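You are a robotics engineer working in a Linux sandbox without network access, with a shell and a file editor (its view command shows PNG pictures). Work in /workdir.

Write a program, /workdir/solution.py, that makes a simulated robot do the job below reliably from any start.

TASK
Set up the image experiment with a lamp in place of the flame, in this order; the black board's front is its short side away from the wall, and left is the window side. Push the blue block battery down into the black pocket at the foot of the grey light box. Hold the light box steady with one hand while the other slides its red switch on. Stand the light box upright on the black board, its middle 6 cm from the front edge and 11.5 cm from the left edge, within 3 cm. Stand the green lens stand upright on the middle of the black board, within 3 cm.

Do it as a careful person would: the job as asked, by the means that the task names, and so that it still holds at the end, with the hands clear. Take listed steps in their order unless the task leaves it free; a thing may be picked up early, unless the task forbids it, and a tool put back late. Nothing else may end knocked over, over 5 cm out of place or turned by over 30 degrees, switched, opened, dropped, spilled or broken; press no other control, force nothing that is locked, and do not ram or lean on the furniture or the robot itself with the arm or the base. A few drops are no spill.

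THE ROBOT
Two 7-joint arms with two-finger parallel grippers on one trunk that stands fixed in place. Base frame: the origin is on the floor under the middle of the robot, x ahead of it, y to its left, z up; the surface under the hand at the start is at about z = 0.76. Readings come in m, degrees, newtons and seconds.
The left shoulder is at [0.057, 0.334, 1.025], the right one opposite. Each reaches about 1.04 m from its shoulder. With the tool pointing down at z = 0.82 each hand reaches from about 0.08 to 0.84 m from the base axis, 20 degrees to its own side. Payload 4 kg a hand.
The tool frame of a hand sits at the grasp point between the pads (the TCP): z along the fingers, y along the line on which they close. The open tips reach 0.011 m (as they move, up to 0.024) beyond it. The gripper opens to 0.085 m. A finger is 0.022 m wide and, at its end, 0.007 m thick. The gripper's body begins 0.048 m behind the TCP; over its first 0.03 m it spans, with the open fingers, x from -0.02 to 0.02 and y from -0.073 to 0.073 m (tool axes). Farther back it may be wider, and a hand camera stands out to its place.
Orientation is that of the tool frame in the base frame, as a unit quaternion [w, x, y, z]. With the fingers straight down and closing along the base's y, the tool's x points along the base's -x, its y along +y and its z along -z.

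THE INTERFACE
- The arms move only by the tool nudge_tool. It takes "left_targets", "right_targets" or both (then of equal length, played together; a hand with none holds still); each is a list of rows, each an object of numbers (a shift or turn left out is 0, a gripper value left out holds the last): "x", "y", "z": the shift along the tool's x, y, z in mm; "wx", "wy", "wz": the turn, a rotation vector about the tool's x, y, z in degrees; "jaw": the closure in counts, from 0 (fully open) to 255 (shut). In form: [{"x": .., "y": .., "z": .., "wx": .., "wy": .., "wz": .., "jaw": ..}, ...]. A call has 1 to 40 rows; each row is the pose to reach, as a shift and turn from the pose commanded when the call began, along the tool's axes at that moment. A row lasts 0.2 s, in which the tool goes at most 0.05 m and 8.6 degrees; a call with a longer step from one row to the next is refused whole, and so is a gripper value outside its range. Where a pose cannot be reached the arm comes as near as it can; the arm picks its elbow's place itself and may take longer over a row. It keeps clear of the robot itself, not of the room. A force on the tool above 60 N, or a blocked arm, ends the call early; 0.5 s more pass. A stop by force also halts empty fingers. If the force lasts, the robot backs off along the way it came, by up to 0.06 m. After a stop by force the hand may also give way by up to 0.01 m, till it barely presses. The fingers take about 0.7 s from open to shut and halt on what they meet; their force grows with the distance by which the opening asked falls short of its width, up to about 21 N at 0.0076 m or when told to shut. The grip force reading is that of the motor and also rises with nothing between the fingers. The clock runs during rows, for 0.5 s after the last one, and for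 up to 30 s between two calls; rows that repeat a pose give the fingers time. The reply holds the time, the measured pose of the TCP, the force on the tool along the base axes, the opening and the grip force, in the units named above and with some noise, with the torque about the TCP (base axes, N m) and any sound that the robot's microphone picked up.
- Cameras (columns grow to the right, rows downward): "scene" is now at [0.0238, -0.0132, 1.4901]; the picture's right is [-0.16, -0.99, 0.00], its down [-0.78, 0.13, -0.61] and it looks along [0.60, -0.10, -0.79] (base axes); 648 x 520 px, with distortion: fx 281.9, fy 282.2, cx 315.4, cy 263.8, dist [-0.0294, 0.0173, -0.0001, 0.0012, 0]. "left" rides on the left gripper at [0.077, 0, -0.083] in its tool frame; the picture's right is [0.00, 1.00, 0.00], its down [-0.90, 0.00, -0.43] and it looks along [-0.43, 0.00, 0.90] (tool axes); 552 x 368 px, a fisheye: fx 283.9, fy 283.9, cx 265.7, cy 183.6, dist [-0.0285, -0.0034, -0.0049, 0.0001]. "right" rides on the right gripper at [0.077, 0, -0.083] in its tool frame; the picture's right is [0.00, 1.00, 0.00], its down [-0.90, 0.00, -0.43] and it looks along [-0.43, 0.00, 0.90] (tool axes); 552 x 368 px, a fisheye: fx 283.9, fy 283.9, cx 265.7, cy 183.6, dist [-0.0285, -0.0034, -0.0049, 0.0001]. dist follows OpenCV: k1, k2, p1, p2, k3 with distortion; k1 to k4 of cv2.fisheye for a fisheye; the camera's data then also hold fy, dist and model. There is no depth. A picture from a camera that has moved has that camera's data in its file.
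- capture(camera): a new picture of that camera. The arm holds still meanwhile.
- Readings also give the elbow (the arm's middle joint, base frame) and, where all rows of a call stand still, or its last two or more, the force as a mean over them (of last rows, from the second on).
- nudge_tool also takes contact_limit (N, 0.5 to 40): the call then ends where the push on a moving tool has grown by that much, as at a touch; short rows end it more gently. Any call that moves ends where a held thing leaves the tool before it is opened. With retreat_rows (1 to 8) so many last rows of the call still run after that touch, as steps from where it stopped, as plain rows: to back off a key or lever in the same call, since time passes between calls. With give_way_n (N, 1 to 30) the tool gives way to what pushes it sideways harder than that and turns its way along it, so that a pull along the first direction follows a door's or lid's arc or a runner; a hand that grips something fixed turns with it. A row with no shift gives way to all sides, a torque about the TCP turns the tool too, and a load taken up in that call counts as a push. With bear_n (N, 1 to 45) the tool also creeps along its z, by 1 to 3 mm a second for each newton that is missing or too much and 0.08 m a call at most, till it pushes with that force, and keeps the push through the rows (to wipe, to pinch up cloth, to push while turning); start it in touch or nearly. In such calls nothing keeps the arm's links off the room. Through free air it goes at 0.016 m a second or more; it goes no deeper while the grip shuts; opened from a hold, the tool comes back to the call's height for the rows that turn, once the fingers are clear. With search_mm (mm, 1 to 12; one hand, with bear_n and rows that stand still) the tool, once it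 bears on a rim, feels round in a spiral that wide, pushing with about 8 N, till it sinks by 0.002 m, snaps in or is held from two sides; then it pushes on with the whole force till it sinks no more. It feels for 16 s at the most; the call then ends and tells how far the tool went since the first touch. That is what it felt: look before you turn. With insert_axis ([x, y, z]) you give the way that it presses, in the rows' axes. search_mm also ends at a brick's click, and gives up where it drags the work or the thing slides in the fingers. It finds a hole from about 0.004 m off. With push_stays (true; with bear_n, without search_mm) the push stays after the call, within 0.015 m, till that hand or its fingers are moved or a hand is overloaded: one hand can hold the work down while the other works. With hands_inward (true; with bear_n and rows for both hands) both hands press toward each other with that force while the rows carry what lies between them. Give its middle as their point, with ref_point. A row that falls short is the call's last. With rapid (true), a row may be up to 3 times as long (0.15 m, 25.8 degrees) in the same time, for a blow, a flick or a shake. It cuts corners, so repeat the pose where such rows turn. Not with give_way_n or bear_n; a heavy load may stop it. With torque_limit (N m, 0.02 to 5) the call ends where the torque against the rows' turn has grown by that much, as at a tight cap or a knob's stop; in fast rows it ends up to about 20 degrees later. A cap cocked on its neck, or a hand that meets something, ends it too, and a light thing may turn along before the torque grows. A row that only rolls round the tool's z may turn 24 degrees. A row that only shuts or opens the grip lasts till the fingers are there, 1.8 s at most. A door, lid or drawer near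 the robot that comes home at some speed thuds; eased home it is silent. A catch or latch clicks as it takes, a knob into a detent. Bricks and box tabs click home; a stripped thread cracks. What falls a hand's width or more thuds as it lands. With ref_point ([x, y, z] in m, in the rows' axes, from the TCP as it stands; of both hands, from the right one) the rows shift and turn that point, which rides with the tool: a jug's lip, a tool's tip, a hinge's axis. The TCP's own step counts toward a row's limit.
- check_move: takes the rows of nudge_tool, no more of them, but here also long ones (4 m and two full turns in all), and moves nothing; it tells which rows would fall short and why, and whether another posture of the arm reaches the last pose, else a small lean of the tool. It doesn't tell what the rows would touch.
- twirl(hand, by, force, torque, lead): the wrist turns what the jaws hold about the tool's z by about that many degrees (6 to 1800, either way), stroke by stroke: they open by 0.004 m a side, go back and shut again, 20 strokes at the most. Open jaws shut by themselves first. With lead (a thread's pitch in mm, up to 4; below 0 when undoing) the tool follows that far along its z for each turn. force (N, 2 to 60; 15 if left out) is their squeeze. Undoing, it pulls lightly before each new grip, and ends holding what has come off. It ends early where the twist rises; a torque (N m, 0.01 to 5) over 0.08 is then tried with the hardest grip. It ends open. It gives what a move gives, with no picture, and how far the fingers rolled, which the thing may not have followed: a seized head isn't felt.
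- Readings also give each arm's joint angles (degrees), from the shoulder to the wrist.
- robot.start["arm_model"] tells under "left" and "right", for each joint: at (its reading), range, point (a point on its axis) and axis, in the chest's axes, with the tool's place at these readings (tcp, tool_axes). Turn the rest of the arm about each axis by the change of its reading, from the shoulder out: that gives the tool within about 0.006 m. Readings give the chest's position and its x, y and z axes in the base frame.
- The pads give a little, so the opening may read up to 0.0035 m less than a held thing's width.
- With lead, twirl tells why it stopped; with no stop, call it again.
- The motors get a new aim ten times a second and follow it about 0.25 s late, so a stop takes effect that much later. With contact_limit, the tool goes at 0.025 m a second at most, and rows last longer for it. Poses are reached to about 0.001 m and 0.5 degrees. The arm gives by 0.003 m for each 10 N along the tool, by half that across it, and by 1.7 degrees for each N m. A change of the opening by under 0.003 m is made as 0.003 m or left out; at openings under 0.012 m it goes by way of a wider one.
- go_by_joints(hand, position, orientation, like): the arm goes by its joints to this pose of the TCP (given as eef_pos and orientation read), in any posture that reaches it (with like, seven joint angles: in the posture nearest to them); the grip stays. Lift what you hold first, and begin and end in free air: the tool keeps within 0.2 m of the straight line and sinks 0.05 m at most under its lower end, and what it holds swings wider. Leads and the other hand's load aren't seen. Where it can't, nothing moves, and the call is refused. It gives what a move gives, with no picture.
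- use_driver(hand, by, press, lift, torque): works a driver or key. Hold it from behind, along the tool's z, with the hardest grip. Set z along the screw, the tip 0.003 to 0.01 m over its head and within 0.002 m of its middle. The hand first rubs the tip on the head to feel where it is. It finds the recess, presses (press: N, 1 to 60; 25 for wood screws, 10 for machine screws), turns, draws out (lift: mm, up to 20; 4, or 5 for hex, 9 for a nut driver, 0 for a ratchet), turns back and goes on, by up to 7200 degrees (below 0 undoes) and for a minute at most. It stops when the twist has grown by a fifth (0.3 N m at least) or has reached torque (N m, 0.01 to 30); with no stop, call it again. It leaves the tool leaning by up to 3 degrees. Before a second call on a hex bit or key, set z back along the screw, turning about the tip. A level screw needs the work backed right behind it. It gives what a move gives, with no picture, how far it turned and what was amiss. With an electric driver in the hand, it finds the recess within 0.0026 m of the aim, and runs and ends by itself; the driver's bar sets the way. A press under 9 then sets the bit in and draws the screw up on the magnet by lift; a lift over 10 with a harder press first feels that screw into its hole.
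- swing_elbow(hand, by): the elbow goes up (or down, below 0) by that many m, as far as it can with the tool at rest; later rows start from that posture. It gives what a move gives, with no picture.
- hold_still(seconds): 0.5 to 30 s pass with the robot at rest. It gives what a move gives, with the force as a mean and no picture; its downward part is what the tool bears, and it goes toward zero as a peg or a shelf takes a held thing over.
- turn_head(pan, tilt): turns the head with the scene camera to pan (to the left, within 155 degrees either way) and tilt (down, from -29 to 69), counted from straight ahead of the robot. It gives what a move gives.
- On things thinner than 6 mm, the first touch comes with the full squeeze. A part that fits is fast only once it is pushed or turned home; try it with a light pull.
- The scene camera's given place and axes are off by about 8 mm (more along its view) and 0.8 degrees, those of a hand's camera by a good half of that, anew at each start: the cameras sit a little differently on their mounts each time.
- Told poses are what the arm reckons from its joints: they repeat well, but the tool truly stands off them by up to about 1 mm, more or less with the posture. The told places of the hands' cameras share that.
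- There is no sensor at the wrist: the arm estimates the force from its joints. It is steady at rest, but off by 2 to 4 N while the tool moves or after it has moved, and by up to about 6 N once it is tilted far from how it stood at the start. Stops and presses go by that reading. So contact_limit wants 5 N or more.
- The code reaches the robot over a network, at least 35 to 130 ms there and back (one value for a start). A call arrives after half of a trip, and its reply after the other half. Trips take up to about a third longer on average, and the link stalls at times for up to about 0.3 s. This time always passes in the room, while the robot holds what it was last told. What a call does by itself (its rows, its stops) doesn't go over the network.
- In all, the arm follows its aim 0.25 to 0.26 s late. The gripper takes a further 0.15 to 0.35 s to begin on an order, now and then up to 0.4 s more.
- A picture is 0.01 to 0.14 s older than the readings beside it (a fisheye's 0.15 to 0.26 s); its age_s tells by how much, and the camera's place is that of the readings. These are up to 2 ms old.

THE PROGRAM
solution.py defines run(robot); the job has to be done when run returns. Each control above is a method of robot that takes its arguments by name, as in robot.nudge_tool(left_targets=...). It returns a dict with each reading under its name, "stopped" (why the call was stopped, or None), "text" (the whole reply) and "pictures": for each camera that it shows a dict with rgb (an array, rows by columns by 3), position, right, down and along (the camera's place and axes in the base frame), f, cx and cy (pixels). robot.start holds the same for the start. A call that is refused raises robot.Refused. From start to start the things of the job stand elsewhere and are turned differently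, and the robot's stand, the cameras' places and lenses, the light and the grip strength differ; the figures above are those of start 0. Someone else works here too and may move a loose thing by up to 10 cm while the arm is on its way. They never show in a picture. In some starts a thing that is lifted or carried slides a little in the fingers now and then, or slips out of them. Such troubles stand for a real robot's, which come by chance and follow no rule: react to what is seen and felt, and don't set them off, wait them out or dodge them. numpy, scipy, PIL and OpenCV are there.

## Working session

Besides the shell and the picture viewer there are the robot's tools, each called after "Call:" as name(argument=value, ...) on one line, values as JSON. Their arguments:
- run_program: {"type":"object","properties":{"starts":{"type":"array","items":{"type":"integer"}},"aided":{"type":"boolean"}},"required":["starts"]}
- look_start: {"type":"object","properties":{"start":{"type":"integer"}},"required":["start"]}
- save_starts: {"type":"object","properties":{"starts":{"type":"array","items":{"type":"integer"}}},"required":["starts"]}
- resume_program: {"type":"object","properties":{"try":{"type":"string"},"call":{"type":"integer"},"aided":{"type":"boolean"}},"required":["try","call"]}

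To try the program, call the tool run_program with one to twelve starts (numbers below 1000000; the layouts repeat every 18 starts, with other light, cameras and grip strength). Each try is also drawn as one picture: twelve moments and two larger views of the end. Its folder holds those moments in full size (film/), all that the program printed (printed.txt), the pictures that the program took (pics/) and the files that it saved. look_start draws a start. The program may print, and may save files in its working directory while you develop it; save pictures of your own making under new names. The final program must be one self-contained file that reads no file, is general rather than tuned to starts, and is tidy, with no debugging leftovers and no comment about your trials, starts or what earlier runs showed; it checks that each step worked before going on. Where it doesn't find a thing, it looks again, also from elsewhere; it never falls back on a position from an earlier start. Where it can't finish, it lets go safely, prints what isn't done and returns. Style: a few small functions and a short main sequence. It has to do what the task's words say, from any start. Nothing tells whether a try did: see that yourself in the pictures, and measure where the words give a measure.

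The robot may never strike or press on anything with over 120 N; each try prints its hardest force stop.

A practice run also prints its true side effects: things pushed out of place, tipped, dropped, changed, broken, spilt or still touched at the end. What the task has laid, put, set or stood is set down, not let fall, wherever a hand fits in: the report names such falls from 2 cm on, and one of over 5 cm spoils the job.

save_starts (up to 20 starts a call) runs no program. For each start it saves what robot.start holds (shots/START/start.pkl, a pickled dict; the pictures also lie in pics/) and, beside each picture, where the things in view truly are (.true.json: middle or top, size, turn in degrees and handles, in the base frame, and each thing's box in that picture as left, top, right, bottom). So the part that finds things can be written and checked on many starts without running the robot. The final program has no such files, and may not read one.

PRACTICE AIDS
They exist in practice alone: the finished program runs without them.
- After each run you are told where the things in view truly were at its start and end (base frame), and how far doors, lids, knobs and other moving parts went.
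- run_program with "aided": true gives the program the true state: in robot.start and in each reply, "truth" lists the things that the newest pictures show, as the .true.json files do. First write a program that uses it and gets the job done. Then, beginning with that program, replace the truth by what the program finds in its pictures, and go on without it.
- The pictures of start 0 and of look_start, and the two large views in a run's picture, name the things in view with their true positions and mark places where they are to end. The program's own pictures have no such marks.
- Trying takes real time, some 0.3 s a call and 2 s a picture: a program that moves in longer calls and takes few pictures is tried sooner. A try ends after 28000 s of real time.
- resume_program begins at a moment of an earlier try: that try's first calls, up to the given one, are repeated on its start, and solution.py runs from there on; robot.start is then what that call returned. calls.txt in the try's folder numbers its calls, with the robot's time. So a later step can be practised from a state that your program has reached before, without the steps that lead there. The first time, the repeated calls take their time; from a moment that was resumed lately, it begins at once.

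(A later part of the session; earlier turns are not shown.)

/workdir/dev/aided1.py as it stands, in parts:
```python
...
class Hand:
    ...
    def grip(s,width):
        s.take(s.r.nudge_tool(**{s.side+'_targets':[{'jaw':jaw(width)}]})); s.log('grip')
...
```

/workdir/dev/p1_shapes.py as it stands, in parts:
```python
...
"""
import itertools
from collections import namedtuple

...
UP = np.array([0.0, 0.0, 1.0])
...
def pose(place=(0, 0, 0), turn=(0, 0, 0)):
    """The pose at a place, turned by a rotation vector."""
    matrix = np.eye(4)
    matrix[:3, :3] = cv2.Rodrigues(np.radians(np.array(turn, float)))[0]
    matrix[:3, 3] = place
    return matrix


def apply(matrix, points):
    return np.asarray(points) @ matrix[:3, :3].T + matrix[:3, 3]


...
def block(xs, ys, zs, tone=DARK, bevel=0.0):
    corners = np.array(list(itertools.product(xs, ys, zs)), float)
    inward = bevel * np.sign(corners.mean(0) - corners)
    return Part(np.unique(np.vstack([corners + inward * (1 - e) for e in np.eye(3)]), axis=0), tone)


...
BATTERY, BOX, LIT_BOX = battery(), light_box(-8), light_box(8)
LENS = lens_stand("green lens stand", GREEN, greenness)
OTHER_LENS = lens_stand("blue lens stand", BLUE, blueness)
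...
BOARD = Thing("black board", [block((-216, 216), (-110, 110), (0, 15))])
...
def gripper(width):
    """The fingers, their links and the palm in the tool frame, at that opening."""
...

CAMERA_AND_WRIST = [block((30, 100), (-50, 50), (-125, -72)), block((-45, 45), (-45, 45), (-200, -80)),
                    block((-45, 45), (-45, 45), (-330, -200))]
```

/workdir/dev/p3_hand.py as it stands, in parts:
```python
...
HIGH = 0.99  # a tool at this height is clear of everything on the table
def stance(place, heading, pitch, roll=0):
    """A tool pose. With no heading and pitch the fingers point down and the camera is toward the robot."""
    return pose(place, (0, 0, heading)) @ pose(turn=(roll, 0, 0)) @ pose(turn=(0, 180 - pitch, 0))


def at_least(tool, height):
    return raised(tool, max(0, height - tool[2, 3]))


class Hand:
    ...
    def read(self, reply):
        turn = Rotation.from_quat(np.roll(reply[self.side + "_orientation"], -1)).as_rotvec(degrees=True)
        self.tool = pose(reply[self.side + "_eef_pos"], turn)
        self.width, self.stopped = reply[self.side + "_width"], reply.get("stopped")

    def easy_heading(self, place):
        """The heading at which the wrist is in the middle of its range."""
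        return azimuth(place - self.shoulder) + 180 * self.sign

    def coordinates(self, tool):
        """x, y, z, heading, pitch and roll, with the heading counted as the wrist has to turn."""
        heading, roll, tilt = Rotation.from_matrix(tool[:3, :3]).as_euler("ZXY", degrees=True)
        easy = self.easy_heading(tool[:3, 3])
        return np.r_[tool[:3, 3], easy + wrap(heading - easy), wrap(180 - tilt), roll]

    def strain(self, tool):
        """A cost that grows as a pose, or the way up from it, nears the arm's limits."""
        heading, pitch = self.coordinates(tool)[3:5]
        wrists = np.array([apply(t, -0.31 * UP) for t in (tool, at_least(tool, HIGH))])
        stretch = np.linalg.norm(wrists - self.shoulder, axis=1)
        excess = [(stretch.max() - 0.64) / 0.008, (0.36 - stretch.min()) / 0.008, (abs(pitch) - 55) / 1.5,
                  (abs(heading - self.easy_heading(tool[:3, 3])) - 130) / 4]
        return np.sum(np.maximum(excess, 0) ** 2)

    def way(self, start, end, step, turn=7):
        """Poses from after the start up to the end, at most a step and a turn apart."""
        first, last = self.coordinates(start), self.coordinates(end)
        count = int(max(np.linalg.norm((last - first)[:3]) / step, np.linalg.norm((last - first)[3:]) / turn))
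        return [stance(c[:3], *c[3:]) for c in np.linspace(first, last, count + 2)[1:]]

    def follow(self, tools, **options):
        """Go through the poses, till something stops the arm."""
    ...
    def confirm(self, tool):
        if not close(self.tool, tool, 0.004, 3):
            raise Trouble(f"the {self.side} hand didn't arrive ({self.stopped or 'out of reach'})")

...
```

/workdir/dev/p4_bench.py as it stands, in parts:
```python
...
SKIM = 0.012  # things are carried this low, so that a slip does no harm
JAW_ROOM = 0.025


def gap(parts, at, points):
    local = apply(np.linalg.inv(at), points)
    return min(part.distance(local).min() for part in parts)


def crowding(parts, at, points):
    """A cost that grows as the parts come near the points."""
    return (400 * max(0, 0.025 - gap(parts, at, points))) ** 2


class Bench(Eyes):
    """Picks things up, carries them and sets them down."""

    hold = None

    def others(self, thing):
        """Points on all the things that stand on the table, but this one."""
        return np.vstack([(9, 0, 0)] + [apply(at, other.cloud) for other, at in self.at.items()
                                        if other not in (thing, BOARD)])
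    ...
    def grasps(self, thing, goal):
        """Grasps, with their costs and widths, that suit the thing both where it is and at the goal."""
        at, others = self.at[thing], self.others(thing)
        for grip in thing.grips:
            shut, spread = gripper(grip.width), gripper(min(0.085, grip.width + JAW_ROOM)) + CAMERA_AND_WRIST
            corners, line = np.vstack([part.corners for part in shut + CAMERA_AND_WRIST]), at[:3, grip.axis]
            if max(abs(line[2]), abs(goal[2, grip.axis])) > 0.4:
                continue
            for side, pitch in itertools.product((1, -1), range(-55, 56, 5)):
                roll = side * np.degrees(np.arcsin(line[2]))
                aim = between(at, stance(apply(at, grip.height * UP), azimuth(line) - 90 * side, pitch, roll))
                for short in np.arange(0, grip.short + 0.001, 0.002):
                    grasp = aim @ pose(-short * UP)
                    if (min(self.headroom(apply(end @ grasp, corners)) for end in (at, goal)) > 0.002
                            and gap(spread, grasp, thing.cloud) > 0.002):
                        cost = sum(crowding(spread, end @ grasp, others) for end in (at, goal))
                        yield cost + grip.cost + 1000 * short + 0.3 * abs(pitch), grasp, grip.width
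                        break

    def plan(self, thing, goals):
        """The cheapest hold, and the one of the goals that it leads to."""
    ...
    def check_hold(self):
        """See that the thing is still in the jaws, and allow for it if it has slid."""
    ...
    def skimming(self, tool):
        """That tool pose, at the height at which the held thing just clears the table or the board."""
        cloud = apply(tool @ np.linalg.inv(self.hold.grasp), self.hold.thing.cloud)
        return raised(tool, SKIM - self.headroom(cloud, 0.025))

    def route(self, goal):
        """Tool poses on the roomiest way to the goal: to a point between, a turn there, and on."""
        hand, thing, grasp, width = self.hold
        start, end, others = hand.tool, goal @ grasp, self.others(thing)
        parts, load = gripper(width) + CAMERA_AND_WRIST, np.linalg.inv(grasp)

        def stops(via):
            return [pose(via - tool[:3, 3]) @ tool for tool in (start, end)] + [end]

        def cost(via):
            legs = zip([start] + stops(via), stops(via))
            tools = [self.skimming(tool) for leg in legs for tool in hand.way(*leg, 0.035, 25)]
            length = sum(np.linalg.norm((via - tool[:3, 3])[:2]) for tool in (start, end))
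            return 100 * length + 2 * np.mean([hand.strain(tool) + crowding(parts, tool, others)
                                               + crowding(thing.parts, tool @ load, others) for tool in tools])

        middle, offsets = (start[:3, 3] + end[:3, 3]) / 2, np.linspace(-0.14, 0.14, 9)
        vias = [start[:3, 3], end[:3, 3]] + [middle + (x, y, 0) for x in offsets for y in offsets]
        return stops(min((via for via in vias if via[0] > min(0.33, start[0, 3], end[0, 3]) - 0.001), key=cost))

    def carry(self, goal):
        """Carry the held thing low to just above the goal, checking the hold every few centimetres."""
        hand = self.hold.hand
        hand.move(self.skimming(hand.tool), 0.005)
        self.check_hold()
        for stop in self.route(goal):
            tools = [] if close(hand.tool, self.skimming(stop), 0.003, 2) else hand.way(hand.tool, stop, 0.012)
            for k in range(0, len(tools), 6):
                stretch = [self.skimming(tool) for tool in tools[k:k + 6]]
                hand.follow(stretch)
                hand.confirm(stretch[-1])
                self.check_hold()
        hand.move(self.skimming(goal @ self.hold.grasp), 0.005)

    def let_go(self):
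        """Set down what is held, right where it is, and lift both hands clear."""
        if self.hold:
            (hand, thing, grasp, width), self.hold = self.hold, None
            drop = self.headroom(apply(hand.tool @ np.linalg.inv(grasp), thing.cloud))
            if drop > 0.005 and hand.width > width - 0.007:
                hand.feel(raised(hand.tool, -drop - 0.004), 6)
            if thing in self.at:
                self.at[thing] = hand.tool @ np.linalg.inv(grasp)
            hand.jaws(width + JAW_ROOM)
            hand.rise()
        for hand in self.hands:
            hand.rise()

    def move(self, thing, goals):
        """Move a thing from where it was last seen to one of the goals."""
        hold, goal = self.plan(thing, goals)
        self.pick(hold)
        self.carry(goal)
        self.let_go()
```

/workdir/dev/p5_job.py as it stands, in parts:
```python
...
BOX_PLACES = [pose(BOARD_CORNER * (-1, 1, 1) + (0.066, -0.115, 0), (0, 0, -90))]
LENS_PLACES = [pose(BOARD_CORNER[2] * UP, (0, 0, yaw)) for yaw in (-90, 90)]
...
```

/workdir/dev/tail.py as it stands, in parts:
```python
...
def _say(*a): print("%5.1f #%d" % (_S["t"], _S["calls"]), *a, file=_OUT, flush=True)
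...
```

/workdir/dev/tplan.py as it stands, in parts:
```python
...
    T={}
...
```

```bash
_wrap(Eyes, "track", lambda r, b, h, t: _report("track", t, r))
_wrap(Eyes, "calibrate", lambda r, b, h, t: _report("calib %s %s" % ((h.mount[:3, 3] * 1000).round(1), rotation_vector(h.mount).round(2)), t, b.at[t]))
_wrap(Bench, "check_hold", lambda r, b: _report("hold %s" % (np.linalg.inv(b.hold.grasp)[:3, 3] * 1000).round().astype(int), b.hold.thing, b.at[b.hold.thing]))
_wrap(Bench, "plan", lambda r, b, t, g: _say("PLAN", t.name, r[0].hand.side, "w%.0f" % (r[0].width * 1000), *[(r[0].hand.coordinates(e @ r[0].grasp)[:5] * (1000, 1000, 1000, 1, 1)).round().astype(int) for e in (b.at[t], r[1])]))
_wrap(Bench, "route", lambda r, b, g: _say("route via", (r[0][:2, 3] * 1000).round()))
_wrap(globals(), "plus_lead", lambda r, *a: r and _say("   plus %.2f" % r))
for _n in ("battery_is_in", "switch_is_on", "arrow_glows", "feel_into_pocket"): _wrap(globals(), _n, lambda r, *a, n=_n: _say("CHECK", n, r))
for _n in ("pick", "carry", "find"): _wrap(Bench, _n, lambda *a: None)
_wrap(globals(), "persist", lambda r, b, s, t: _say("==== STEP", s.__name__, r, "failures", b.failures, "real %.0f s cpu %.0f" % (time.time() - _S["t0"], time.process_time())))
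_run = run
def run(robot):
    try: _run(_Robot(robot))
    finally: pickle.dump(_LOG, open("log.pkl", "wb")); _OUT.close()
E
cat > dev/build.sh <<'E'
#!/bin/bash
cd /workdir; cat dev/p1_shapes.py dev/p2_vision.py dev/p3_hand.py dev/p4_bench.py dev/p5_job.py > /tmp/clean.py
if [ "$1" = clean ]; then cp /tmp/clean.py solution.py; else cat /tmp/clean.py dev/tail.py > solution.py; fi
python -c "import ast;ast.parse(open('solution.py').read())"; wc -l solution.py
E
chmod +x dev/build.sh; dev/build.sh
cat > dev/tplan.py <<'E'
import sys,pickle,json,time,glob,types
exec(open('/tmp/clean.py').read())
LN='medium-focus convex lens stand'
def true_pose(t):
    n=t['name']; c=np.array(t['centre']); R=pose(turn=(0,0,t['yaw']))
    if n=='block battery': return pose(c)@R
    if n=='light box': return pose(c)@R@pose((0,0.0135,-0.058))
    if n=='base board': return pose(c-[0,0,0.0075],(0,0,t['yaw']%180-90))
    return pose(c)@R@pose((0,0,-0.06))
def layout(k):
    T={}
    for f in glob.glob(f'shots/{k}/pics/*.true.json'):
        d=json.load(open(f)); d=d if isinstance(d,list) else d.get('things',d)
        for t in d: T[t['name']]=t
    return {th:true_pose(T[n]) for n,th in (('block battery',BATTERY),('light box',BOX),(LN,LENS),('concave lens stand',OTHER_LENS),('base board',BOARD)) if n in T}
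def bench_of(k):
    r=types.SimpleNamespace(start=pickle.load(open(f'shots/{k}/start.pkl','rb')))
    b=Bench(r); b.at=layout(k); return b
def dry(b,thing,goals):
    t0=time.time(); hold,goal=b.plan(thing,goals); h=hold.hand
    b.hold=hold; h.tool=b.skimming(b.at[thing]@hold.grasp); st=b.route(goal)
    tools=[b.skimming(t) for leg in zip([h.tool]+st,st) for t in h.way(*leg,0.01)]; o=b.others(thing)
    g=min(min(gap(gripper(hold.width)+CAMERA_AND_WRIST,t,o),gap(thing.parts,t@np.linalg.inv(hold.grasp),o)) for t in tools[::2])
    c=[h.coordinates(e@hold.grasp) for e in (b.at[thing],goal)]
    s='%s %s w%.0f h%.0f>%.0f p%.0f gap%.0f str%.0f'%(thing.name[:3],h.side[0],hold.width*1000,c[0][3],c[1][3],c[0][4],g*1000,max(map(h.strain,tools)))
    b.at[thing]=goal; b.hold=None; return s
if __name__=='__main__':
  for k in range(18):
    b=bench_of(k); out=[]; t0=time.time()
    if len(b.at)<5: print(k,'missing',[t.name for t in (BATTERY,BOX,LENS,OTHER_LENS,BOARD) if t not in b.at])
    b.move=lambda th,g: out.append(dry(b,th,g))
    try:
        line_up(b,BATTERY,0,-90); tip(b,BATTERY); b.move(BOX,[pose(roomy(b,BOX,WORKING_SPOT),(0,0,-90))]); del b.at[BATTERY]
        b.move(BOX,[b.at[BOARD]@p for p in BOX_PLACES]); b.move(LENS,[b.at[BOARD]@p for p in LENS_PLACES])
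    except KeyError: pass
    print(k,' | '.join(out),'%.0fs'%(time.time()-t0))
E
python dev/tplan.py
```

```text
1109 solution.py
0 bat r w26 h-153>-180 p0 gap52 str0 | bat l w26 h180>180 p35 gap40 str1 | lig l w60 h150>180 p0 gap113 str0 | lig r w60 h-180>-178 p-10 gap85 str0 | gre r w58 h-133>-178 p-30 gap15 str10 6s
1 missing ['blue lens stand']
1 bat r w26 h-124>0 p0 gap78 str2 | bat l w26 h180>180 p35 gap93 str1 | lig l w60 h170>180 p0 gap111 str0 | lig r w60 h-180>-182 p-20 gap128 str0 | gre l w58 h180>178 p-50 gap6 str30 5s
2 missing ['blue lens stand']
2 bat r w26 h-151>0 p0 gap55 str2 | bat l w26 h180>180 p35 gap81 str1 | lig l w60 h249>180 p0 gap108 str0 | lig r w60 h-180>-182 p-20 gap129 str0 | gre r w58 h-248>-182 p-45 gap15 str6 5s
3 missing ['blue lens stand']
3 bat r w26 h-118>-180 p-5 gap30 str0 | bat l w26 h180>180 p35 gap93 str1 | lig l w60 h191>180 p0 gap107 str0 | lig r w60 h-180>-177 p-10 gap90 str1 | gre r w58 h-180>-177 p-35 gap23 str3 5s
4 missing ['blue lens stand']
4 bat r w26 h-53>-180 p0 gap71 str0 | bat l w26 h180>180 p35 gap33 str1 | lig l w60 h155>180 p0 gap88 str0 | lig r w60 h-180>-182 p-20 gap157 str0 | gre r w58 h-115>-182 p-45 gap18 str6 5s
5 missing ['blue lens stand']
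5 bat r w26 h-270>-180 p5 gap63 str1 | bat l w26 h180>180 p35 gap64 str1 | lig l w60 h118>180 p0 gap113 str0 | lig r w60 h-180>-182 p-25 gap99 str0 | gre r w58 h-147>-182 p-45 gap24 str10 5s
6 missing ['blue lens stand']
6 bat r w26 h-67>-180 p0 gap49 str0 | bat l w26 h180>180 p35 gap72 str1 | lig l w60 h24>180 p0 gap92 str0 | lig r w60 h-180>-182 p-15 gap119 str0 | gre r w58 h-100>-182 p-40 gap14 str16 5s
7 missing ['blue lens stand']
7 bat r w26 h-19>-180 p0 gap69 str0 | bat l w26 h180>180 p35 gap41 str1 | lig l w60 h48>180 p0 gap102 str0 | lig r w60 h-180>-182 p-5 gap152 str0 | gre r w58 h-144>-182 p-30 gap21 str1 5s
8 missing ['blue lens stand']
8 bat r w26 h-122>0 p0 gap88 str2 | bat l w26 h180>180 p35 gap81 str1 | lig l w60 h294>180 p0 gap107 str0 | lig r w60 h-180>-182 p-20 gap121 str0 | gre r w58 h-175>-182 p-40 gap19 str8 5s
9 missing ['blue lens stand']
9 bat l w26 h124>0 p-40 gap29 str46 | bat l w26 h180>180 p35 gap67 str1 | lig l w60 h114>180 p-10 gap102 str0 | lig r w60 h-180>-182 p-30 gap102 str0 | gre r w58 h-201>-182 p-45 gap26 str29 5s
10 missing ['blue lens stand']
10 bat r w26 h-132>-180 p0 gap34 str0 | bat l w26 h180>180 p35 gap101 str1 | lig l w60 h187>180 p0 gap108 str0 | lig r w60 h-180>-182 p-15 gap137 str0 | gre r w58 h-269>-182 p-40 gap11 str14 5s
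11 missing ['blue lens stand']
11 bat r w17 h-156>-270 p-25 gap35 str2 | bat l w26 h180>180 p35 gap90 str1 | lig l w60 h183>180 p0 gap102 str0 | lig r w60 h-180>-183 p-20 gap131 str0 | gre r w58 h-155>-183 p-45 gap23 str0 5s
12 missing ['blue lens stand']
12 bat r w26 h-16>-180 p5 gap34 str0 | bat l w26 h180>180 p35 gap64 str1 | lig l w30 h214>90 p0 gap89 str0 | lig r w60 h-180>-182 p-25 gap120 str0 | gre r w58 h-180>-182 p-45 gap23 str8 5s
13 missing ['blue lens stand']
13 bat r w26 h-206>-180 p0 gap97 str0 | bat l w26 h180>180 p35 gap123 str1 | lig l w60 h131>180 p-5 gap110 str0 | lig r w60 h-180>-182 p-30 gap103 str0 | gre r w58 h-187>-182 p-45 gap25 str29 5s
14 missing ['blue lens stand']
14 bat r w26 h-137>-180 p0 gap83 str0 | bat l w26 h180>180 p35 gap54 str1 | lig l w60 h107>180 p0 gap95 str0 | lig r w60 h-180>-179 p-5 gap93 str0 | gre r w58 h-223>-179 p-30 gap20 str3 4s
15 missing ['blue lens stand']
15 bat r w26 h-124>-180 p0 gap65 str0 | bat l w26 h180>180 p35 gap85 str1 | lig l w60 h104>180 p0 gap107 str0 | lig r w60 h-180>-173 p-15 gap67 str1 | gre r w58 h-180>-173 p-45 gap21 str0 5s
16 bat r w26 h3>-180 p0 gap20 str0 | bat l w26 h180>180 p35 gap24 str1 | lig r w60 h-31>-180 p0 gap74 str2 | lig r w60 h-180>-182 p-10 gap131 str0 | gre r w58 h-106>-182 p-35 gap14 str12 6s
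17 bat r w26 h-91>-180 p0 gap70 str0 | bat l w26 h180>180 p35 gap57 str1 | lig l w60 h199>180 p0 gap107 str0 | lig r w60 h-180>-182 p-10 gap131 str0 | gre r w58 h-270>-182 p-35 gap2 str0 6s
```

```bash
cd /workdir; python - <<'E'
p=open('dev/p3_hand.py').read()
a=p.index("        wrists = np.array("); b=p.index("        return np.sum(np.maximum(excess")
p=p[:a]+'''        wrist, raised_wrist = (apply(t, -0.31 * UP) for t in (tool, at_least(tool, HIGH)))
        stretch, raised_stretch = (np.linalg.norm(w - self.shoulder) for w in (wrist, raised_wrist))
        excess = [(stretch - 0.65) / 0.006, (raised_stretch - 0.68) / 0.005, (0.3 - stretch) / 0.005,
                  (0.15 - wrist[0]) / 0.004, (abs(pitch) - 55) / 1.5,
                  (abs(heading - self.easy_heading(tool[:3, 3])) - 130) / 4]
'''+p[b:]
open('dev/p3_hand.py','w').write(p)
p=open('dev/tplan.py').read()
p=p.replace("b=Bench(r); b.at=layout(k); return b","b=Bench(r); b.at=layout(k); b.at.setdefault(OTHER_LENS,b.at[BOARD]@pose((-0.09,-0.206,0),(0,0,90))); return b")
open('dev/tplan.py','w').write(p)
E
dev/build.sh; python dev/tplan.py
```

```text
1110 solution.py
0 bat r w26 h-153>-180 p0 gap52 str0 | bat r w26 h-180>-180 p55 gap38 str0 | lig l w60 h150>180 p0 gap113 str0 | lig r w60 h-180>-178 p0 gap88 str0 | gre r w58 h-133>-178 p-30 gap15 str0 5s
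1 bat r w26 h-124>0 p0 gap78 str2 | bat r w26 h-180>-180 p55 gap86 str0 | lig l w60 h170>180 p0 gap111 str0 | lig r w60 h-180>-182 p-10 gap128 str0 | gre r w58 h-180>-182 p-40 gap4 str0 6s
2 bat r w26 h-151>0 p0 gap55 str2 | bat r w26 h-180>-180 p55 gap80 str0 | lig r w60 h-111>-180 p-15 gap87 str0 | lig r w60 h-180>-182 p-10 gap128 str0 | gre r w58 h-248>-182 p-40 gap5 str0 7s
3 bat r w26 h-118>-180 p0 gap28 str0 | bat r w26 h-180>-180 p55 gap86 str0 | lig l w60 h191>180 p0 gap107 str0 | lig r w60 h-180>-177 p-5 gap93 str0 | gre r w58 h-180>-177 p-30 gap13 str0 6s
4 bat r w26 h-53>-180 p0 gap71 str0 | bat r w26 h-180>-180 p55 gap38 str0 | lig r w60 h-205>-180 p-10 gap107 str0 | lig r w60 h-180>-182 p-10 gap128 str0 | gre r w58 h-115>-182 p-40 gap6 str0 6s
5 bat r w26 h-270>-180 p0 gap48 str0 | bat r w26 h-180>-180 p55 gap52 str0 | lig l w60 h118>180 p0 gap113 str0 | lig r w60 h-180>-182 p-15 gap104 str0 | gre r w58 h-147>-182 p-45 gap13 str0 7s
6 bat r w26 h-67>-180 p0 gap49 str0 | bat r w26 h-180>-180 p55 gap72 str0 | lig r w60 h-156>-0 p-10 gap87 str0 | lig r w60 h-180>-182 p-5 gap124 str1 | gre r w58 h-100>-182 p-35 gap8 str0 7s
7 bat r w26 h-19>-180 p0 gap69 str0 | bat r w26 h-180>-180 p55 gap42 str0 | lig r w60 h-132>0 p0 gap86 str0 | lig r w60 h-180>-182 p0 gap129 str0 | gre r w58 h-144>-182 p-25 gap7 str0 6s
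8 bat r w26 h-122>0 p0 gap88 str2 | bat r w26 h-180>-180 p55 gap74 str0 | lig l w60 h294>180 p0 gap107 str0 | lig r w60 h-180>-182 p-10 gap124 str0 | gre r w58 h-175>-182 p-40 gap8 str0 7s
9 bat l w26 h124>0 p-40 gap31 str2 | bat r w26 h-180>-180 p55 gap71 str0 | lig l w60 h114>180 p0 gap101 str0 | lig r w60 h-180>-182 p-20 gap107 str0 | gre r w58 h-201>-182 p-45 gap6 str4 7s
10 bat r w26 h-132>-180 p0 gap34 str0 | bat r w26 h-180>-180 p55 gap93 str0 | lig l w60 h187>180 p0 gap108 str0 | lig r w60 h-180>-182 p-5 gap128 str1 | gre r w58 h-269>-182 p-35 gap8 str0 5s
11 bat r w17 h-156>-270 p-25 gap36 str2 | bat r w26 h-180>-180 p55 gap90 str0 | lig l w60 h183>180 p0 gap107 str0 | lig r w60 h-180>-183 p-10 gap127 str0 | gre r w58 h-155>-183 p-35 gap6 str1 5s
12 bat r w26 h-16>-180 p0 gap28 str0 | bat r w26 h-180>-180 p55 gap55 str0 | lig l w30 h214>90 p0 gap114 str0 | lig r w60 h-180>-182 p-15 gap122 str0 | gre r w58 h-180>-182 p-45 gap8 str0 6s
13 bat r w26 h-206>-180 p0 gap97 str0 | bat r w26 h-180>-180 p55 gap112 str0 | lig l w60 h131>180 p0 gap110 str0 | lig r w60 h-180>-182 p-20 gap105 str0 | gre r w58 h-187>-182 p-45 gap1 str4 5s
14 bat r w26 h-137>-180 p0 gap83 str0 | bat r w26 h-180>-180 p55 gap54 str0 | lig l w60 h107>180 p0 gap95 str0 | lig r w60 h-180>-179 p0 gap93 str0 | gre r w58 h-223>-179 p-25 gap23 str0 5s
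15 bat r w26 h-124>-180 p0 gap65 str0 | bat r w26 h-180>-180 p55 gap85 str0 | lig l w60 h104>180 p0 gap107 str0 | lig r w60 h-180>-173 p-10 gap69 str0 | gre r w58 h-180>-173 p-35 gap14 str0 5s
16 bat r w26 h3>-180 p0 gap20 str0 | bat r w26 h-180>-180 p55 gap22 str0 | lig r w60 h-31>-180 p0 gap74 str0 | lig r w60 h-180>-182 p0 gap131 str1 | gre r w58 h-106>-182 p-30 gap16 str0 5s
17 bat r w26 h-91>-180 p0 gap70 str0 | bat r w26 h-180>-180 p55 gap61 str0 | lig r w60 h-161>-180 p-15 gap107 str0 | lig r w60 h-180>-182 p0 gap131 str1 | gre r w58 h-270>-182 p-30 gap10 str0 5s
```

```bash
cd /workdir; cat > /tmp/t.py <<'E'
import sys; sys.argv=['x']; __name__='m'
exec(open('dev/tplan.py').read())
for k in (1,13,6):
    b=bench_of(k); del b.at[BATTERY]; b.at[BOX]=b.at[BOARD]@BOX_PLACES[0]
    hold,goal=b.plan(LENS,[b.at[BOARD]@p for p in LENS_PLACES]); h=hold.hand; b.hold=hold; h.tool=b.skimming(b.at[LENS]@hold.grasp); st=b.route(goal)
    print(k,{t.name[:5]:(a[:2,3]*1000).round() for t,a in b.at.items()},'via',st[0][:2,3])
    for t in [b.skimming(t) for leg in zip([h.tool]+st,st) for t in h.way(*leg,0.03,30)]:
        print('  ',(t[:3,3]*1000).round(),[[round(1000*gap(P,T,apply(b.at[o],o.cloud))) for P,T in ((gripper(0.058),t),(CAMERA_AND_WRIST,t),(LENS.parts,t@np.linalg.inv(hold.grasp)))] for o in (BOX,OTHER_LENS)])
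E
python /tmp/t.py
```

```text
1 {'light': array([663., -44.]), 'green': array([ 550., -250.]), 'black': array([813., -44.]), 'blue ': array([ 716., -247.])} via [ 0.8215 -0.077 ]
   [ 575. -234.  857.] [[114, 111, 128], [84, 142, 96]]
   [ 599. -219.  857.] [[94, 95, 112], [65, 126, 71]]
   [ 624. -203.  872.] [[78, 80, 96], [47, 122, 49]]
   [ 649. -187.  872.] [[58, 64, 80], [32, 106, 27]]
   [ 673. -171.  872.] [[38, 48, 64], [15, 90, 16]]
   [ 698. -156.  872.] [[19, 37, 48], [23, 74, 27]]
   [ 723. -140.  872.] [[4, 22, 42], [30, 58, 40]]
   [ 747. -124.  872.] [[18, 18, 49], [40, 55, 57]]
   [ 772. -108.  872.] [[35, 16, 73], [50, 64, 73]]
   [797. -93. 872.] [[54, 31, 98], [60, 80, 89]]
   [822. -77. 872.] [[73, 50, 120], [71, 96, 114]]
   [822. -77. 872.] [[74, 51, 122], [75, 97, 116]]
   [817. -60. 872.] [[70, 47, 117], [91, 112, 124]]
   [813. -44. 872.] [[67, 44, 112], [108, 127, 140]]
13 {'light': array([713., -44.]), 'green': array([ 671., -227.]), 'black': array([863., -44.]), 'blue ': array([ 766., -247.])} via [ 0.872  -0.1005]
   [ 696. -211.  857.] [[74, 87, 104], [32, 105, 27]]
   [ 721. -195.  872.] [[55, 68, 85], [16, 99, 13]]
   [ 746. -180.  872.] [[32, 52, 69], [1, 83, 12]]
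   [ 771. -164.  872.] [[17, 36, 55], [14, 66, 21]]
   [ 797. -148.  872.] [[21, 18, 64], [22, 50, 34]]
   [ 822. -132.  872.] [[34, 14, 79], [35, 51, 53]]
   [ 847. -116.  872.] [[51, 28, 102], [48, 65, 72]]
   [ 872. -100.  872.] [[67, 44, 125], [61, 84, 98]]
   [ 872. -100.  872.] [[64, 41, 123], [53, 76, 95]]
   [867. -72. 872.] [[60, 37, 118], [78, 100, 116]]
   [863. -44. 872.] [[56, 33, 112], [106, 127, 140]]
6 {'light': array([663., -94.]), 'green': array([ 561., -274.]), 'black': array([813., -94.]), 'blue ': array([ 716., -297.])} via [ 0.722 -0.184]
   [ 584. -261.  857.] [[95, 129, 125], [71, 79, 77]]
   [ 607. -248.  857.] [[81, 120, 108], [49, 59, 56]]
   [ 630. -235.  872.] [[69, 122, 92], [31, 47, 36]]
   [ 653. -223.  872.] [[59, 113, 75], [14, 32, 24]]
   [ 676. -210.  872.] [[49, 103, 58], [25, 24, 29]]
   [ 699. -197.  872.] [[36, 94, 45], [39, 23, 39]]
   [ 722. -184.  872.] [[31, 84, 37], [52, 30, 54]]
   [ 722. -184.  872.] [[23, 59, 40], [39, 24, 44]]
   [ 722. -184.  872.] [[17, 43, 41], [21, 46, 41]]
   [ 722. -184.  872.] [[9, 21, 37], [37, 62, 47]]
   [ 740. -166.  872.] [[21, 20, 43], [52, 61, 66]]
   [ 758. -148.  872.] [[33, 10, 60], [66, 71, 84]]
   [ 777. -130.  872.] [[47, 24, 78], [81, 90, 103]]
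   [ 795. -112.  872.] [[62, 39, 95], [96, 108, 121]]
   [813. -94. 872.] [[76, 53, 112], [110, 127, 140]]
```

```bash
cd /workdir; python - <<'E'
p=open('dev/p4_bench.py').read()
a=p.index("    def route("); b=p.index("    def let_go(")
p=p[:a]+'''    def route(self, goal):
        """Tool poses along the roomiest way to the goal, on a grid of places and parts of the turn."""
        hand, thing, grasp, width = self.hold
        first, last = hand.coordinates(hand.tool), hand.coordinates(goal @ grasp)
        parts, others, cell = gripper(width) + CAMERA_AND_WRIST, self.others(thing), 0.014
        end = (*((last - first)[:2] / cell).round(), np.linalg.norm((last - first)[3:]) // 20 + 1)

        def tool_at(node):
            angles = first[3:] + (last - first)[3:] * node[2] / end[2]
            return self.skimming(stance(first[:3] + (cell * node[0], cell * node[1], 0), *angles))

        def cost(node):
            tool = tool_at(node)
            return (hand.strain(tool) + crowding(parts, tool, others) + 100 * max(0, TABLE_FRONT - tool[0, 3])
                    + crowding(thing.parts, tool @ np.linalg.inv(grasp), others))

        return [tool_at(node) for node in cheapest_path(end, cost)]

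    def carry(self, goal):
        """Carry the held thing low to just above the goal, checking the hold every few centimetres."""
        hand = self.hold.hand
        hand.move(self.skimming(hand.tool), 0.005)
        self.check_hold()
        route = self.route(goal)
        for k in range(0, len(route), 4):
            stops = [hand.tool] + [self.skimming(tool) for tool in route[k:k + 4]]
            hand.follow([tool for leg in zip(stops, stops[1:]) for tool in hand.way(*leg, 0.015)])
            hand.confirm(stops[-1])
            self.check_hold()
        hand.move(self.skimming(goal @ self.hold.grasp), 0.005)

'''+p[b:]
p=p.replace('''class Bench(Eyes):''','''def cheapest_path(end, cost):
    """The cheapest nodes from (0, 0, 0) to the end; the third number of a node never falls."""
    queue, seen = [(0, 0, [(0, 0, 0)])], set()
    while True:
        _, spent, path = heapq.heappop(queue)
        if path[-1] == end:
            return path[1:]
        if path[-1] not in seen and path[-1][2] <= end[2]:
            seen.add(path[-1])
            spent += cost(path[-1])
            for node in itertools.product(*(range(n - (k < 2), n + 2) for k, n in enumerate(path[-1]))):
                total = spent + math.dist(node, path[-1])
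                heapq.heappush(queue, (total + 1.2 * math.dist(node, end), total, path + [node]))


class Bench(Eyes):''')
p=p.replace("JAW_ROOM = 0.025\n","JAW_ROOM = 0.025\nTABLE_FRONT = 0.33  # things are carried no nearer to the robot than this, to stay over the table\n")
p=p.replace('''            corners, line = np.vstack([part.corners for part in shut + CAMERA_AND_WRIST]), at[:3, grip.axis]
''','''            corners, line = np.vstack([part.corners for part in shut + CAMERA_AND_WRIST]), at[:3, grip.axis]
''')
p=p.replace("yield cost + grip.cost + 1000 * short + 0.3 * abs(pitch), grasp, grip.width","yield cost + grip.cost + 1000 * short + 0.3 * abs(pitch) + 3 * max(0, pitch - 35), grasp, grip.width")
open('dev/p4_bench.py','w').write(p)
p=open('dev/p1_shapes.py').read()
p=p.replace("import itertools\n","import heapq\nimport itertools\nimport math\n")
open('dev/p1_shapes.py','w').write(p)
p=open('dev/tplan.py').read()
p=p.replace("tools=[b.skimming(t) for leg in zip([h.tool]+st,st) for t in h.way(*leg,0.01)]","tools=[b.skimming(t) for leg in zip([h.tool]+st,st) for t in h.way(*leg,0.005)]").replace("max(map(h.strain,tools)))","max(map(h.strain,tools)))+' n%d'%len(st)")
open('dev/tplan.py','w').write(p)
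p=open('dev/tail.py').read()
p=p.replace('_say("route via", (r[0][:2, 3] * 1000).round())','_say("route", len(r))')
open('dev/tail.py','w').write(p)
E
dev/build.sh; python dev/tplan.py | cut -c1-250
```

```text
1125 solution.py
0 bat r w26 h-153>-180 p0 gap57 str0 n3 | bat r w26 h0>0 p-55 gap31 str2 n5 | lig l w60 h150>180 p0 gap111 str0 n4 | lig r w60 h-180>-178 p0 gap86 str0 n12 | gre r w58 h-133>-178 p-30 gap23 str0 n36 3s
1 bat r w26 h-124>0 p0 gap70 str1 n8 | bat r w26 h0>0 p-55 gap81 str2 n5 | lig l w60 h170>180 p0 gap108 str0 n11 | lig r w60 h-180>-182 p-10 gap127 str0 n17 | gre r w58 h-180>-182 p-40 gap22 str2 n41 2s
2 bat r w26 h-151>0 p0 gap51 str1 n9 | bat r w26 h0>0 p-55 gap71 str2 n5 | lig r w60 h-111>-180 p-15 gap105 str0 n10 | lig r w60 h-180>-182 p-10 gap127 str0 n17 | gre r w58 h-248>-182 p-40 gap26 str0 n40 4s
3 bat r w26 h-118>-180 p0 gap24 str0 n11 | bat r w26 h0>0 p-55 gap81 str2 n5 | lig l w60 h191>180 p0 gap98 str0 n11 | lig r w60 h-180>-177 p-5 gap88 str0 n16 | gre r w58 h-180>-177 p-30 gap21 str0 n37 2s
4 bat r w26 h-53>-180 p0 gap73 str0 n7 | bat r w26 h0>0 p-55 gap35 str2 n5 | lig r w60 h-205>-180 p-10 gap102 str0 n9 | lig r w60 h-180>-182 p-10 gap127 str0 n17 | gre r w58 h-115>-182 p-40 gap22 str0 n38 3s
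5 bat r w26 h-270>-180 p0 gap56 str0 n10 | bat r w26 h0>0 p-55 gap72 str2 n5 | lig l w60 h118>180 p0 gap102 str0 n10 | lig r w60 h-180>-182 p-15 gap98 str0 n17 | gre r w58 h-147>-182 p-45 gap22 str0 n40 3s
6 bat r w26 h-67>-180 p0 gap45 str0 n10 | bat r w26 h0>0 p-55 gap62 str2 n5 | lig r w60 h-156>-0 p-10 gap106 str0 n9 | lig r w60 h-180>-182 p-5 gap116 str0 n17 | gre r w58 h-100>-182 p-35 gap19 str0 n19 2s
7 bat r w26 h-19>-180 p0 gap48 str0 n9 | bat r w26 h0>0 p-55 gap36 str2 n5 | lig r w60 h-132>0 p0 gap86 str0 n7 | lig r w60 h-180>-182 p0 gap122 str0 n16 | gre r w58 h-144>-182 p-25 gap17 str0 n19 2s
8 bat r w26 h-122>0 p0 gap75 str2 n7 | bat r w26 h0>0 p-55 gap74 str2 n5 | lig l w60 h294>180 p0 gap98 str0 n9 | lig r w60 h-180>-182 p-10 gap124 str0 n17 | gre r w58 h-175>-182 p-40 gap23 str0 n41 2s
9 bat l w26 h124>0 p-40 gap24 str0 n12 | bat r w26 h0>0 p-55 gap69 str2 n5 | lig l w60 h114>180 p0 gap101 str0 n15 | lig r w60 h-180>-182 p-20 gap113 str0 n21 | gre r w58 h-201>-182 p-45 gap22 str16 n41 3s
10 bat r w26 h-132>-180 p0 gap34 str0 n10 | bat r w26 h0>0 p-55 gap89 str2 n5 | lig l w60 h187>180 p0 gap101 str0 n11 | lig r w60 h-180>-182 p-5 gap121 str0 n17 | gre r w58 h-269>-182 p-35 gap22 str0 n39 4s
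11 bat r w17 h-156>-270 p-25 gap30 str2 n12 | bat r w26 h0>0 p-55 gap87 str2 n5 | lig l w60 h183>180 p0 gap104 str0 n13 | lig r w60 h-180>-183 p-10 gap123 str0 n16 | gre r w58 h-155>-183 p-35 gap22 str0 n36 2s
12 bat r w26 h-16>-180 p0 gap21 str0 n9 | bat r w26 h0>0 p-55 gap64 str2 n5 | lig l w30 h214>90 p0 gap88 str0 n12 | lig r w60 h-180>-182 p-15 gap121 str0 n21 | gre r w58 h-180>-182 p-45 gap22 str0 n41 2s
13 bat r w26 h-206>-180 p0 gap113 str0 n9 | bat r w26 h0>0 p-55 gap126 str2 n5 | lig l w60 h131>180 p0 gap103 str0 n15 | lig r w60 h-180>-182 p-20 gap110 str0 n21 | gre r w58 h-187>-182 p-45 gap22 str7 n41 2s
14 bat r w26 h-137>-180 p0 gap93 str0 n3 | bat r w26 h0>0 p-55 gap50 str2 n5 | lig l w60 h107>180 p0 gap101 str0 n11 | lig r w60 h-180>-179 p0 gap93 str0 n17 | gre r w58 h-223>-179 p-25 gap24 str0 n16 1s
15 bat r w26 h-124>-180 p0 gap83 str0 n8 | bat r w26 h0>0 p-55 gap79 str2 n5 | lig l w60 h104>180 p0 gap112 str0 n10 | lig r w60 h-180>-173 p-10 gap62 str0 n17 | gre r w58 h-180>-173 p-35 gap24 str1 n36 2s
16 bat r w26 h3>-180 p0 gap17 str0 n11 | bat r w26 h0>0 p-55 gap17 str2 n5 | lig r w60 h-31>-180 p0 gap70 str0 n8 | lig r w60 h-180>-182 p0 gap131 str4 n14 | gre r w58 h-106>-182 p-30 gap22 str0 n20 2s
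17 bat r w26 h-91>-180 p0 gap66 str0 n9 | bat r w26 h0>0 p-55 gap56 str2 n5 | lig r w60 h-161>-180 p-15 gap97 str0 n6 | lig r w60 h-180>-182 p0 gap131 str4 n14 | gre r w58 h-270>-182 p-30 gap21 str0 n19 2s
```

```bash
cd /workdir; python - <<'E'
p=open('dev/p4_bench.py').read()
p=p.replace('''            return (hand.strain(tool) + crowding(parts, tool, others) + 100 * max(0, TABLE_FRONT - tool[0, 3])
                    + crowding(thing.parts, tool @ np.linalg.inv(grasp), others))''','''            toward_edge = (np.minimum(first, last)[:2] - tool[:2, 3]).max()
            return (hand.strain(tool) + crowding(parts, tool, others) + (300 * max(0, toward_edge - 0.015)) ** 2
                    + crowding(thing.parts, tool @ np.linalg.inv(grasp), others))''')
p=p.replace("TABLE_FRONT = 0.33  # things are carried no nearer to the robot than this, to stay over the table\n","")
p=p.replace('''        """Tool poses along the roomiest way to the goal, on a grid of places and parts of the turn."""''','''        """Tool poses along the roomiest way to the goal that keeps from the table's front and right edges."""''')
open('dev/p4_bench.py','w').write(p)
E
dev/build.sh; python dev/tplan.py | sed 's/.*| //'
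```

```text
1125 solution.py
gre r w58 h-133>-178 p-30 gap23 str0 n36 2s
gre r w58 h-180>-182 p-40 gap22 str2 n41 2s
gre r w58 h-248>-182 p-40 gap16 str1 n39 3s
gre r w58 h-180>-177 p-30 gap21 str0 n37 2s
gre r w58 h-115>-182 p-40 gap18 str0 n21 3s
gre r w58 h-147>-182 p-45 gap22 str0 n40 2s
gre r w58 h-100>-182 p-35 gap19 str0 n19 2s
gre r w58 h-144>-182 p-25 gap17 str0 n19 2s
gre r w58 h-175>-182 p-40 gap23 str0 n41 2s
gre r w58 h-201>-182 p-45 gap10 str16 n24 2s
gre r w58 h-269>-182 p-35 gap22 str0 n39 2s
gre r w58 h-155>-183 p-35 gap17 str0 n20 2s
gre r w58 h-180>-182 p-45 gap20 str2 n41 2s
gre r w58 h-187>-182 p-45 gap12 str7 n20 2s
gre r w58 h-223>-179 p-25 gap24 str0 n16 1s
gre r w58 h-180>-173 p-35 gap10 str1 n20 2s
gre r w58 h-106>-182 p-30 gap22 str0 n20 2s
gre r w58 h-270>-182 p-30 gap21 str0 n19 2s
```

```bash
cd /workdir; python - <<'E'
p=open('dev/p4_bench.py').read()
p=p.replace('''            toward_edge = (np.minimum(first, last)[:2] - tool[:2, 3]).max()
            return (hand.strain(tool) + crowding(parts, tool, others) + (300 * max(0, toward_edge - 0.015)) ** 2
''','''            stray = np.r_[0, low - tool[:2, 3], tool[:2, 3] - high].max()
            return (hand.strain(tool) + crowding(parts, tool, others) + (400 * stray) ** 2
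''')
p=p.replace('''
        def tool_at(node):''','''        low, high = np.minimum(first, last)[:2] - 0.02, np.maximum(first, last)[:2] + 0.06

        def tool_at(node):''')
p=p.replace("the roomiest way to the goal that keeps from the table's front and right edges.","the roomiest way to the goal that doesn't stray toward the table's edges.")
open('dev/p4_bench.py','w').write(p)
p=open('dev/p1_shapes.py').read()
a=p.index("CAMERA_AND_WRIST =")
p=p[:a]+"CAMERA_AND_WRIST = [block((30, 100), (-50, 50), (-125, -72)), block((-44, 44), (-44, 44), (-350, -58), bevel=22)]\n"
open('dev/p1_shapes.py','w').write(p)
E
dev/build.sh; python dev/tplan.py | sed 's/.*| //' | paste - -
```

```text
1125 solution.py
gre r w58 h-133>-178 p-30 gap16 str0 n20 2s	gre r w58 h-180>-182 p-40 gap13 str0 n21 2s
gre r w58 h-248>-182 p-40 gap13 str0 n21 2s	gre r w58 h-180>-177 p-30 gap16 str0 n19 2s
gre r w58 h-115>-182 p-40 gap21 str0 n21 2s	gre r w58 h-147>-182 p-45 gap15 str0 n21 2s
gre r w58 h-100>-182 p-35 gap19 str0 n19 2s	gre r w58 h-144>-182 p-25 gap17 str0 n19 2s
gre r w58 h-175>-182 p-40 gap14 str0 n19 2s	gre r w58 h-201>-182 p-45 gap10 str16 n22 2s
gre r w58 h-269>-182 p-35 gap20 str0 n19 2s	gre r w58 h-155>-183 p-35 gap17 str0 n18 2s
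gre r w58 h-180>-182 p-45 gap12 str0 n22 2s	gre r w58 h-187>-182 p-45 gap12 str7 n19 2s
gre r w58 h-223>-179 p-25 gap24 str0 n16 1s	gre r w58 h-180>-173 p-35 gap10 str1 n18 2s
gre r w58 h-106>-182 p-30 gap22 str0 n20 1s	gre r w58 h-270>-182 p-30 gap25 str0 n17 1s
```

Call:
run_program(starts=[0], aided=true)

```text
start 0: the program ran to its end; ended at 688 s after 289 calls; force stops 0; side effects: none; picture: runs/011_start0/film.png
truly, at the start (base frame, m): block battery middle [0.405, -0.011, 0.784], turned -63.0 degrees; light box battery well top [0.456, 0.191, 0.764], turned -120.0 degrees; light box middle [0.469, 0.183, 0.818], turned -120.0 degrees; light box switch middle [0.487, 0.182, 0.882], slid to 0.0 (shut 0.0, open 0.016); base board middle [0.742, -0.001, 0.768], turned 92.0 degrees; medium-focus convex lens stand middle [0.492, -0.167, 0.82], turned 137.0 degrees; concave lens stand middle [0.67, -0.2, 0.82], turned -90.0 degrees
truly, at the end (base frame, m): block battery middle [0.341, 0.131, 0.784], turned -89.0 degrees; light box battery well top [0.392, 0.131, 0.764], turned -91.0 degrees; light box middle [0.407, 0.131, 0.818], turned -91.0 degrees; light box switch middle [0.423, 0.138, 0.882], slid to 0.0 (shut 0.0, open 0.016); base board middle [0.742, -0.001, 0.768], turned 92.0 degrees; medium-focus convex lens stand middle [0.492, -0.167, 0.82], turned 137.0 degrees; lighter trigger middle [0.488, 0.616, 0.77], slid to -0.0 (shut 0.0, open 0.008); candle middle [0.63, 0.44, 0.804], turned -70.0 degrees; gas lighter middle [0.493, 0.601, 0.77], turned -90.0 degrees
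truly, parts that move: light box switch slides from 0 (shut) to 16 (open) mm: 0 at the start, 0 to 0 on the way, 0 at the end; lighter trigger slides from 0 (shut) to 8 (open) mm: -0 at the start, -0 to -0 on the way, -0 at the end; lens slit turns from 55 (shut) to 0 (open) degrees: 55 at the start, 55 to 55 on the way, 55 at the end
Taking it up again: the battery isn't as it was last seen.
Taking it up again: the battery isn't as it was last seen.
Taking it up again: the battery isn't as it was last seen.
Taking it up again: the battery isn't as it was last seen.
Taking it up again: the battery isn't as it was last seen.
Taking it up again: the views of the light box don't agree.
Taking it up again: the right hand didn't arrive (stopped in row 14 (right hand): the force on the tool changed by as much as was asked; the commanded pose now lies on the row's line, as far along as the tool got).
Taking it up again: the light box isn't as it was last seen.
Not done: push the battery into the pocket; slide the switch on; stand the light box on the board; stand the green lens stand on the board; see that the light box still stands in its place
```

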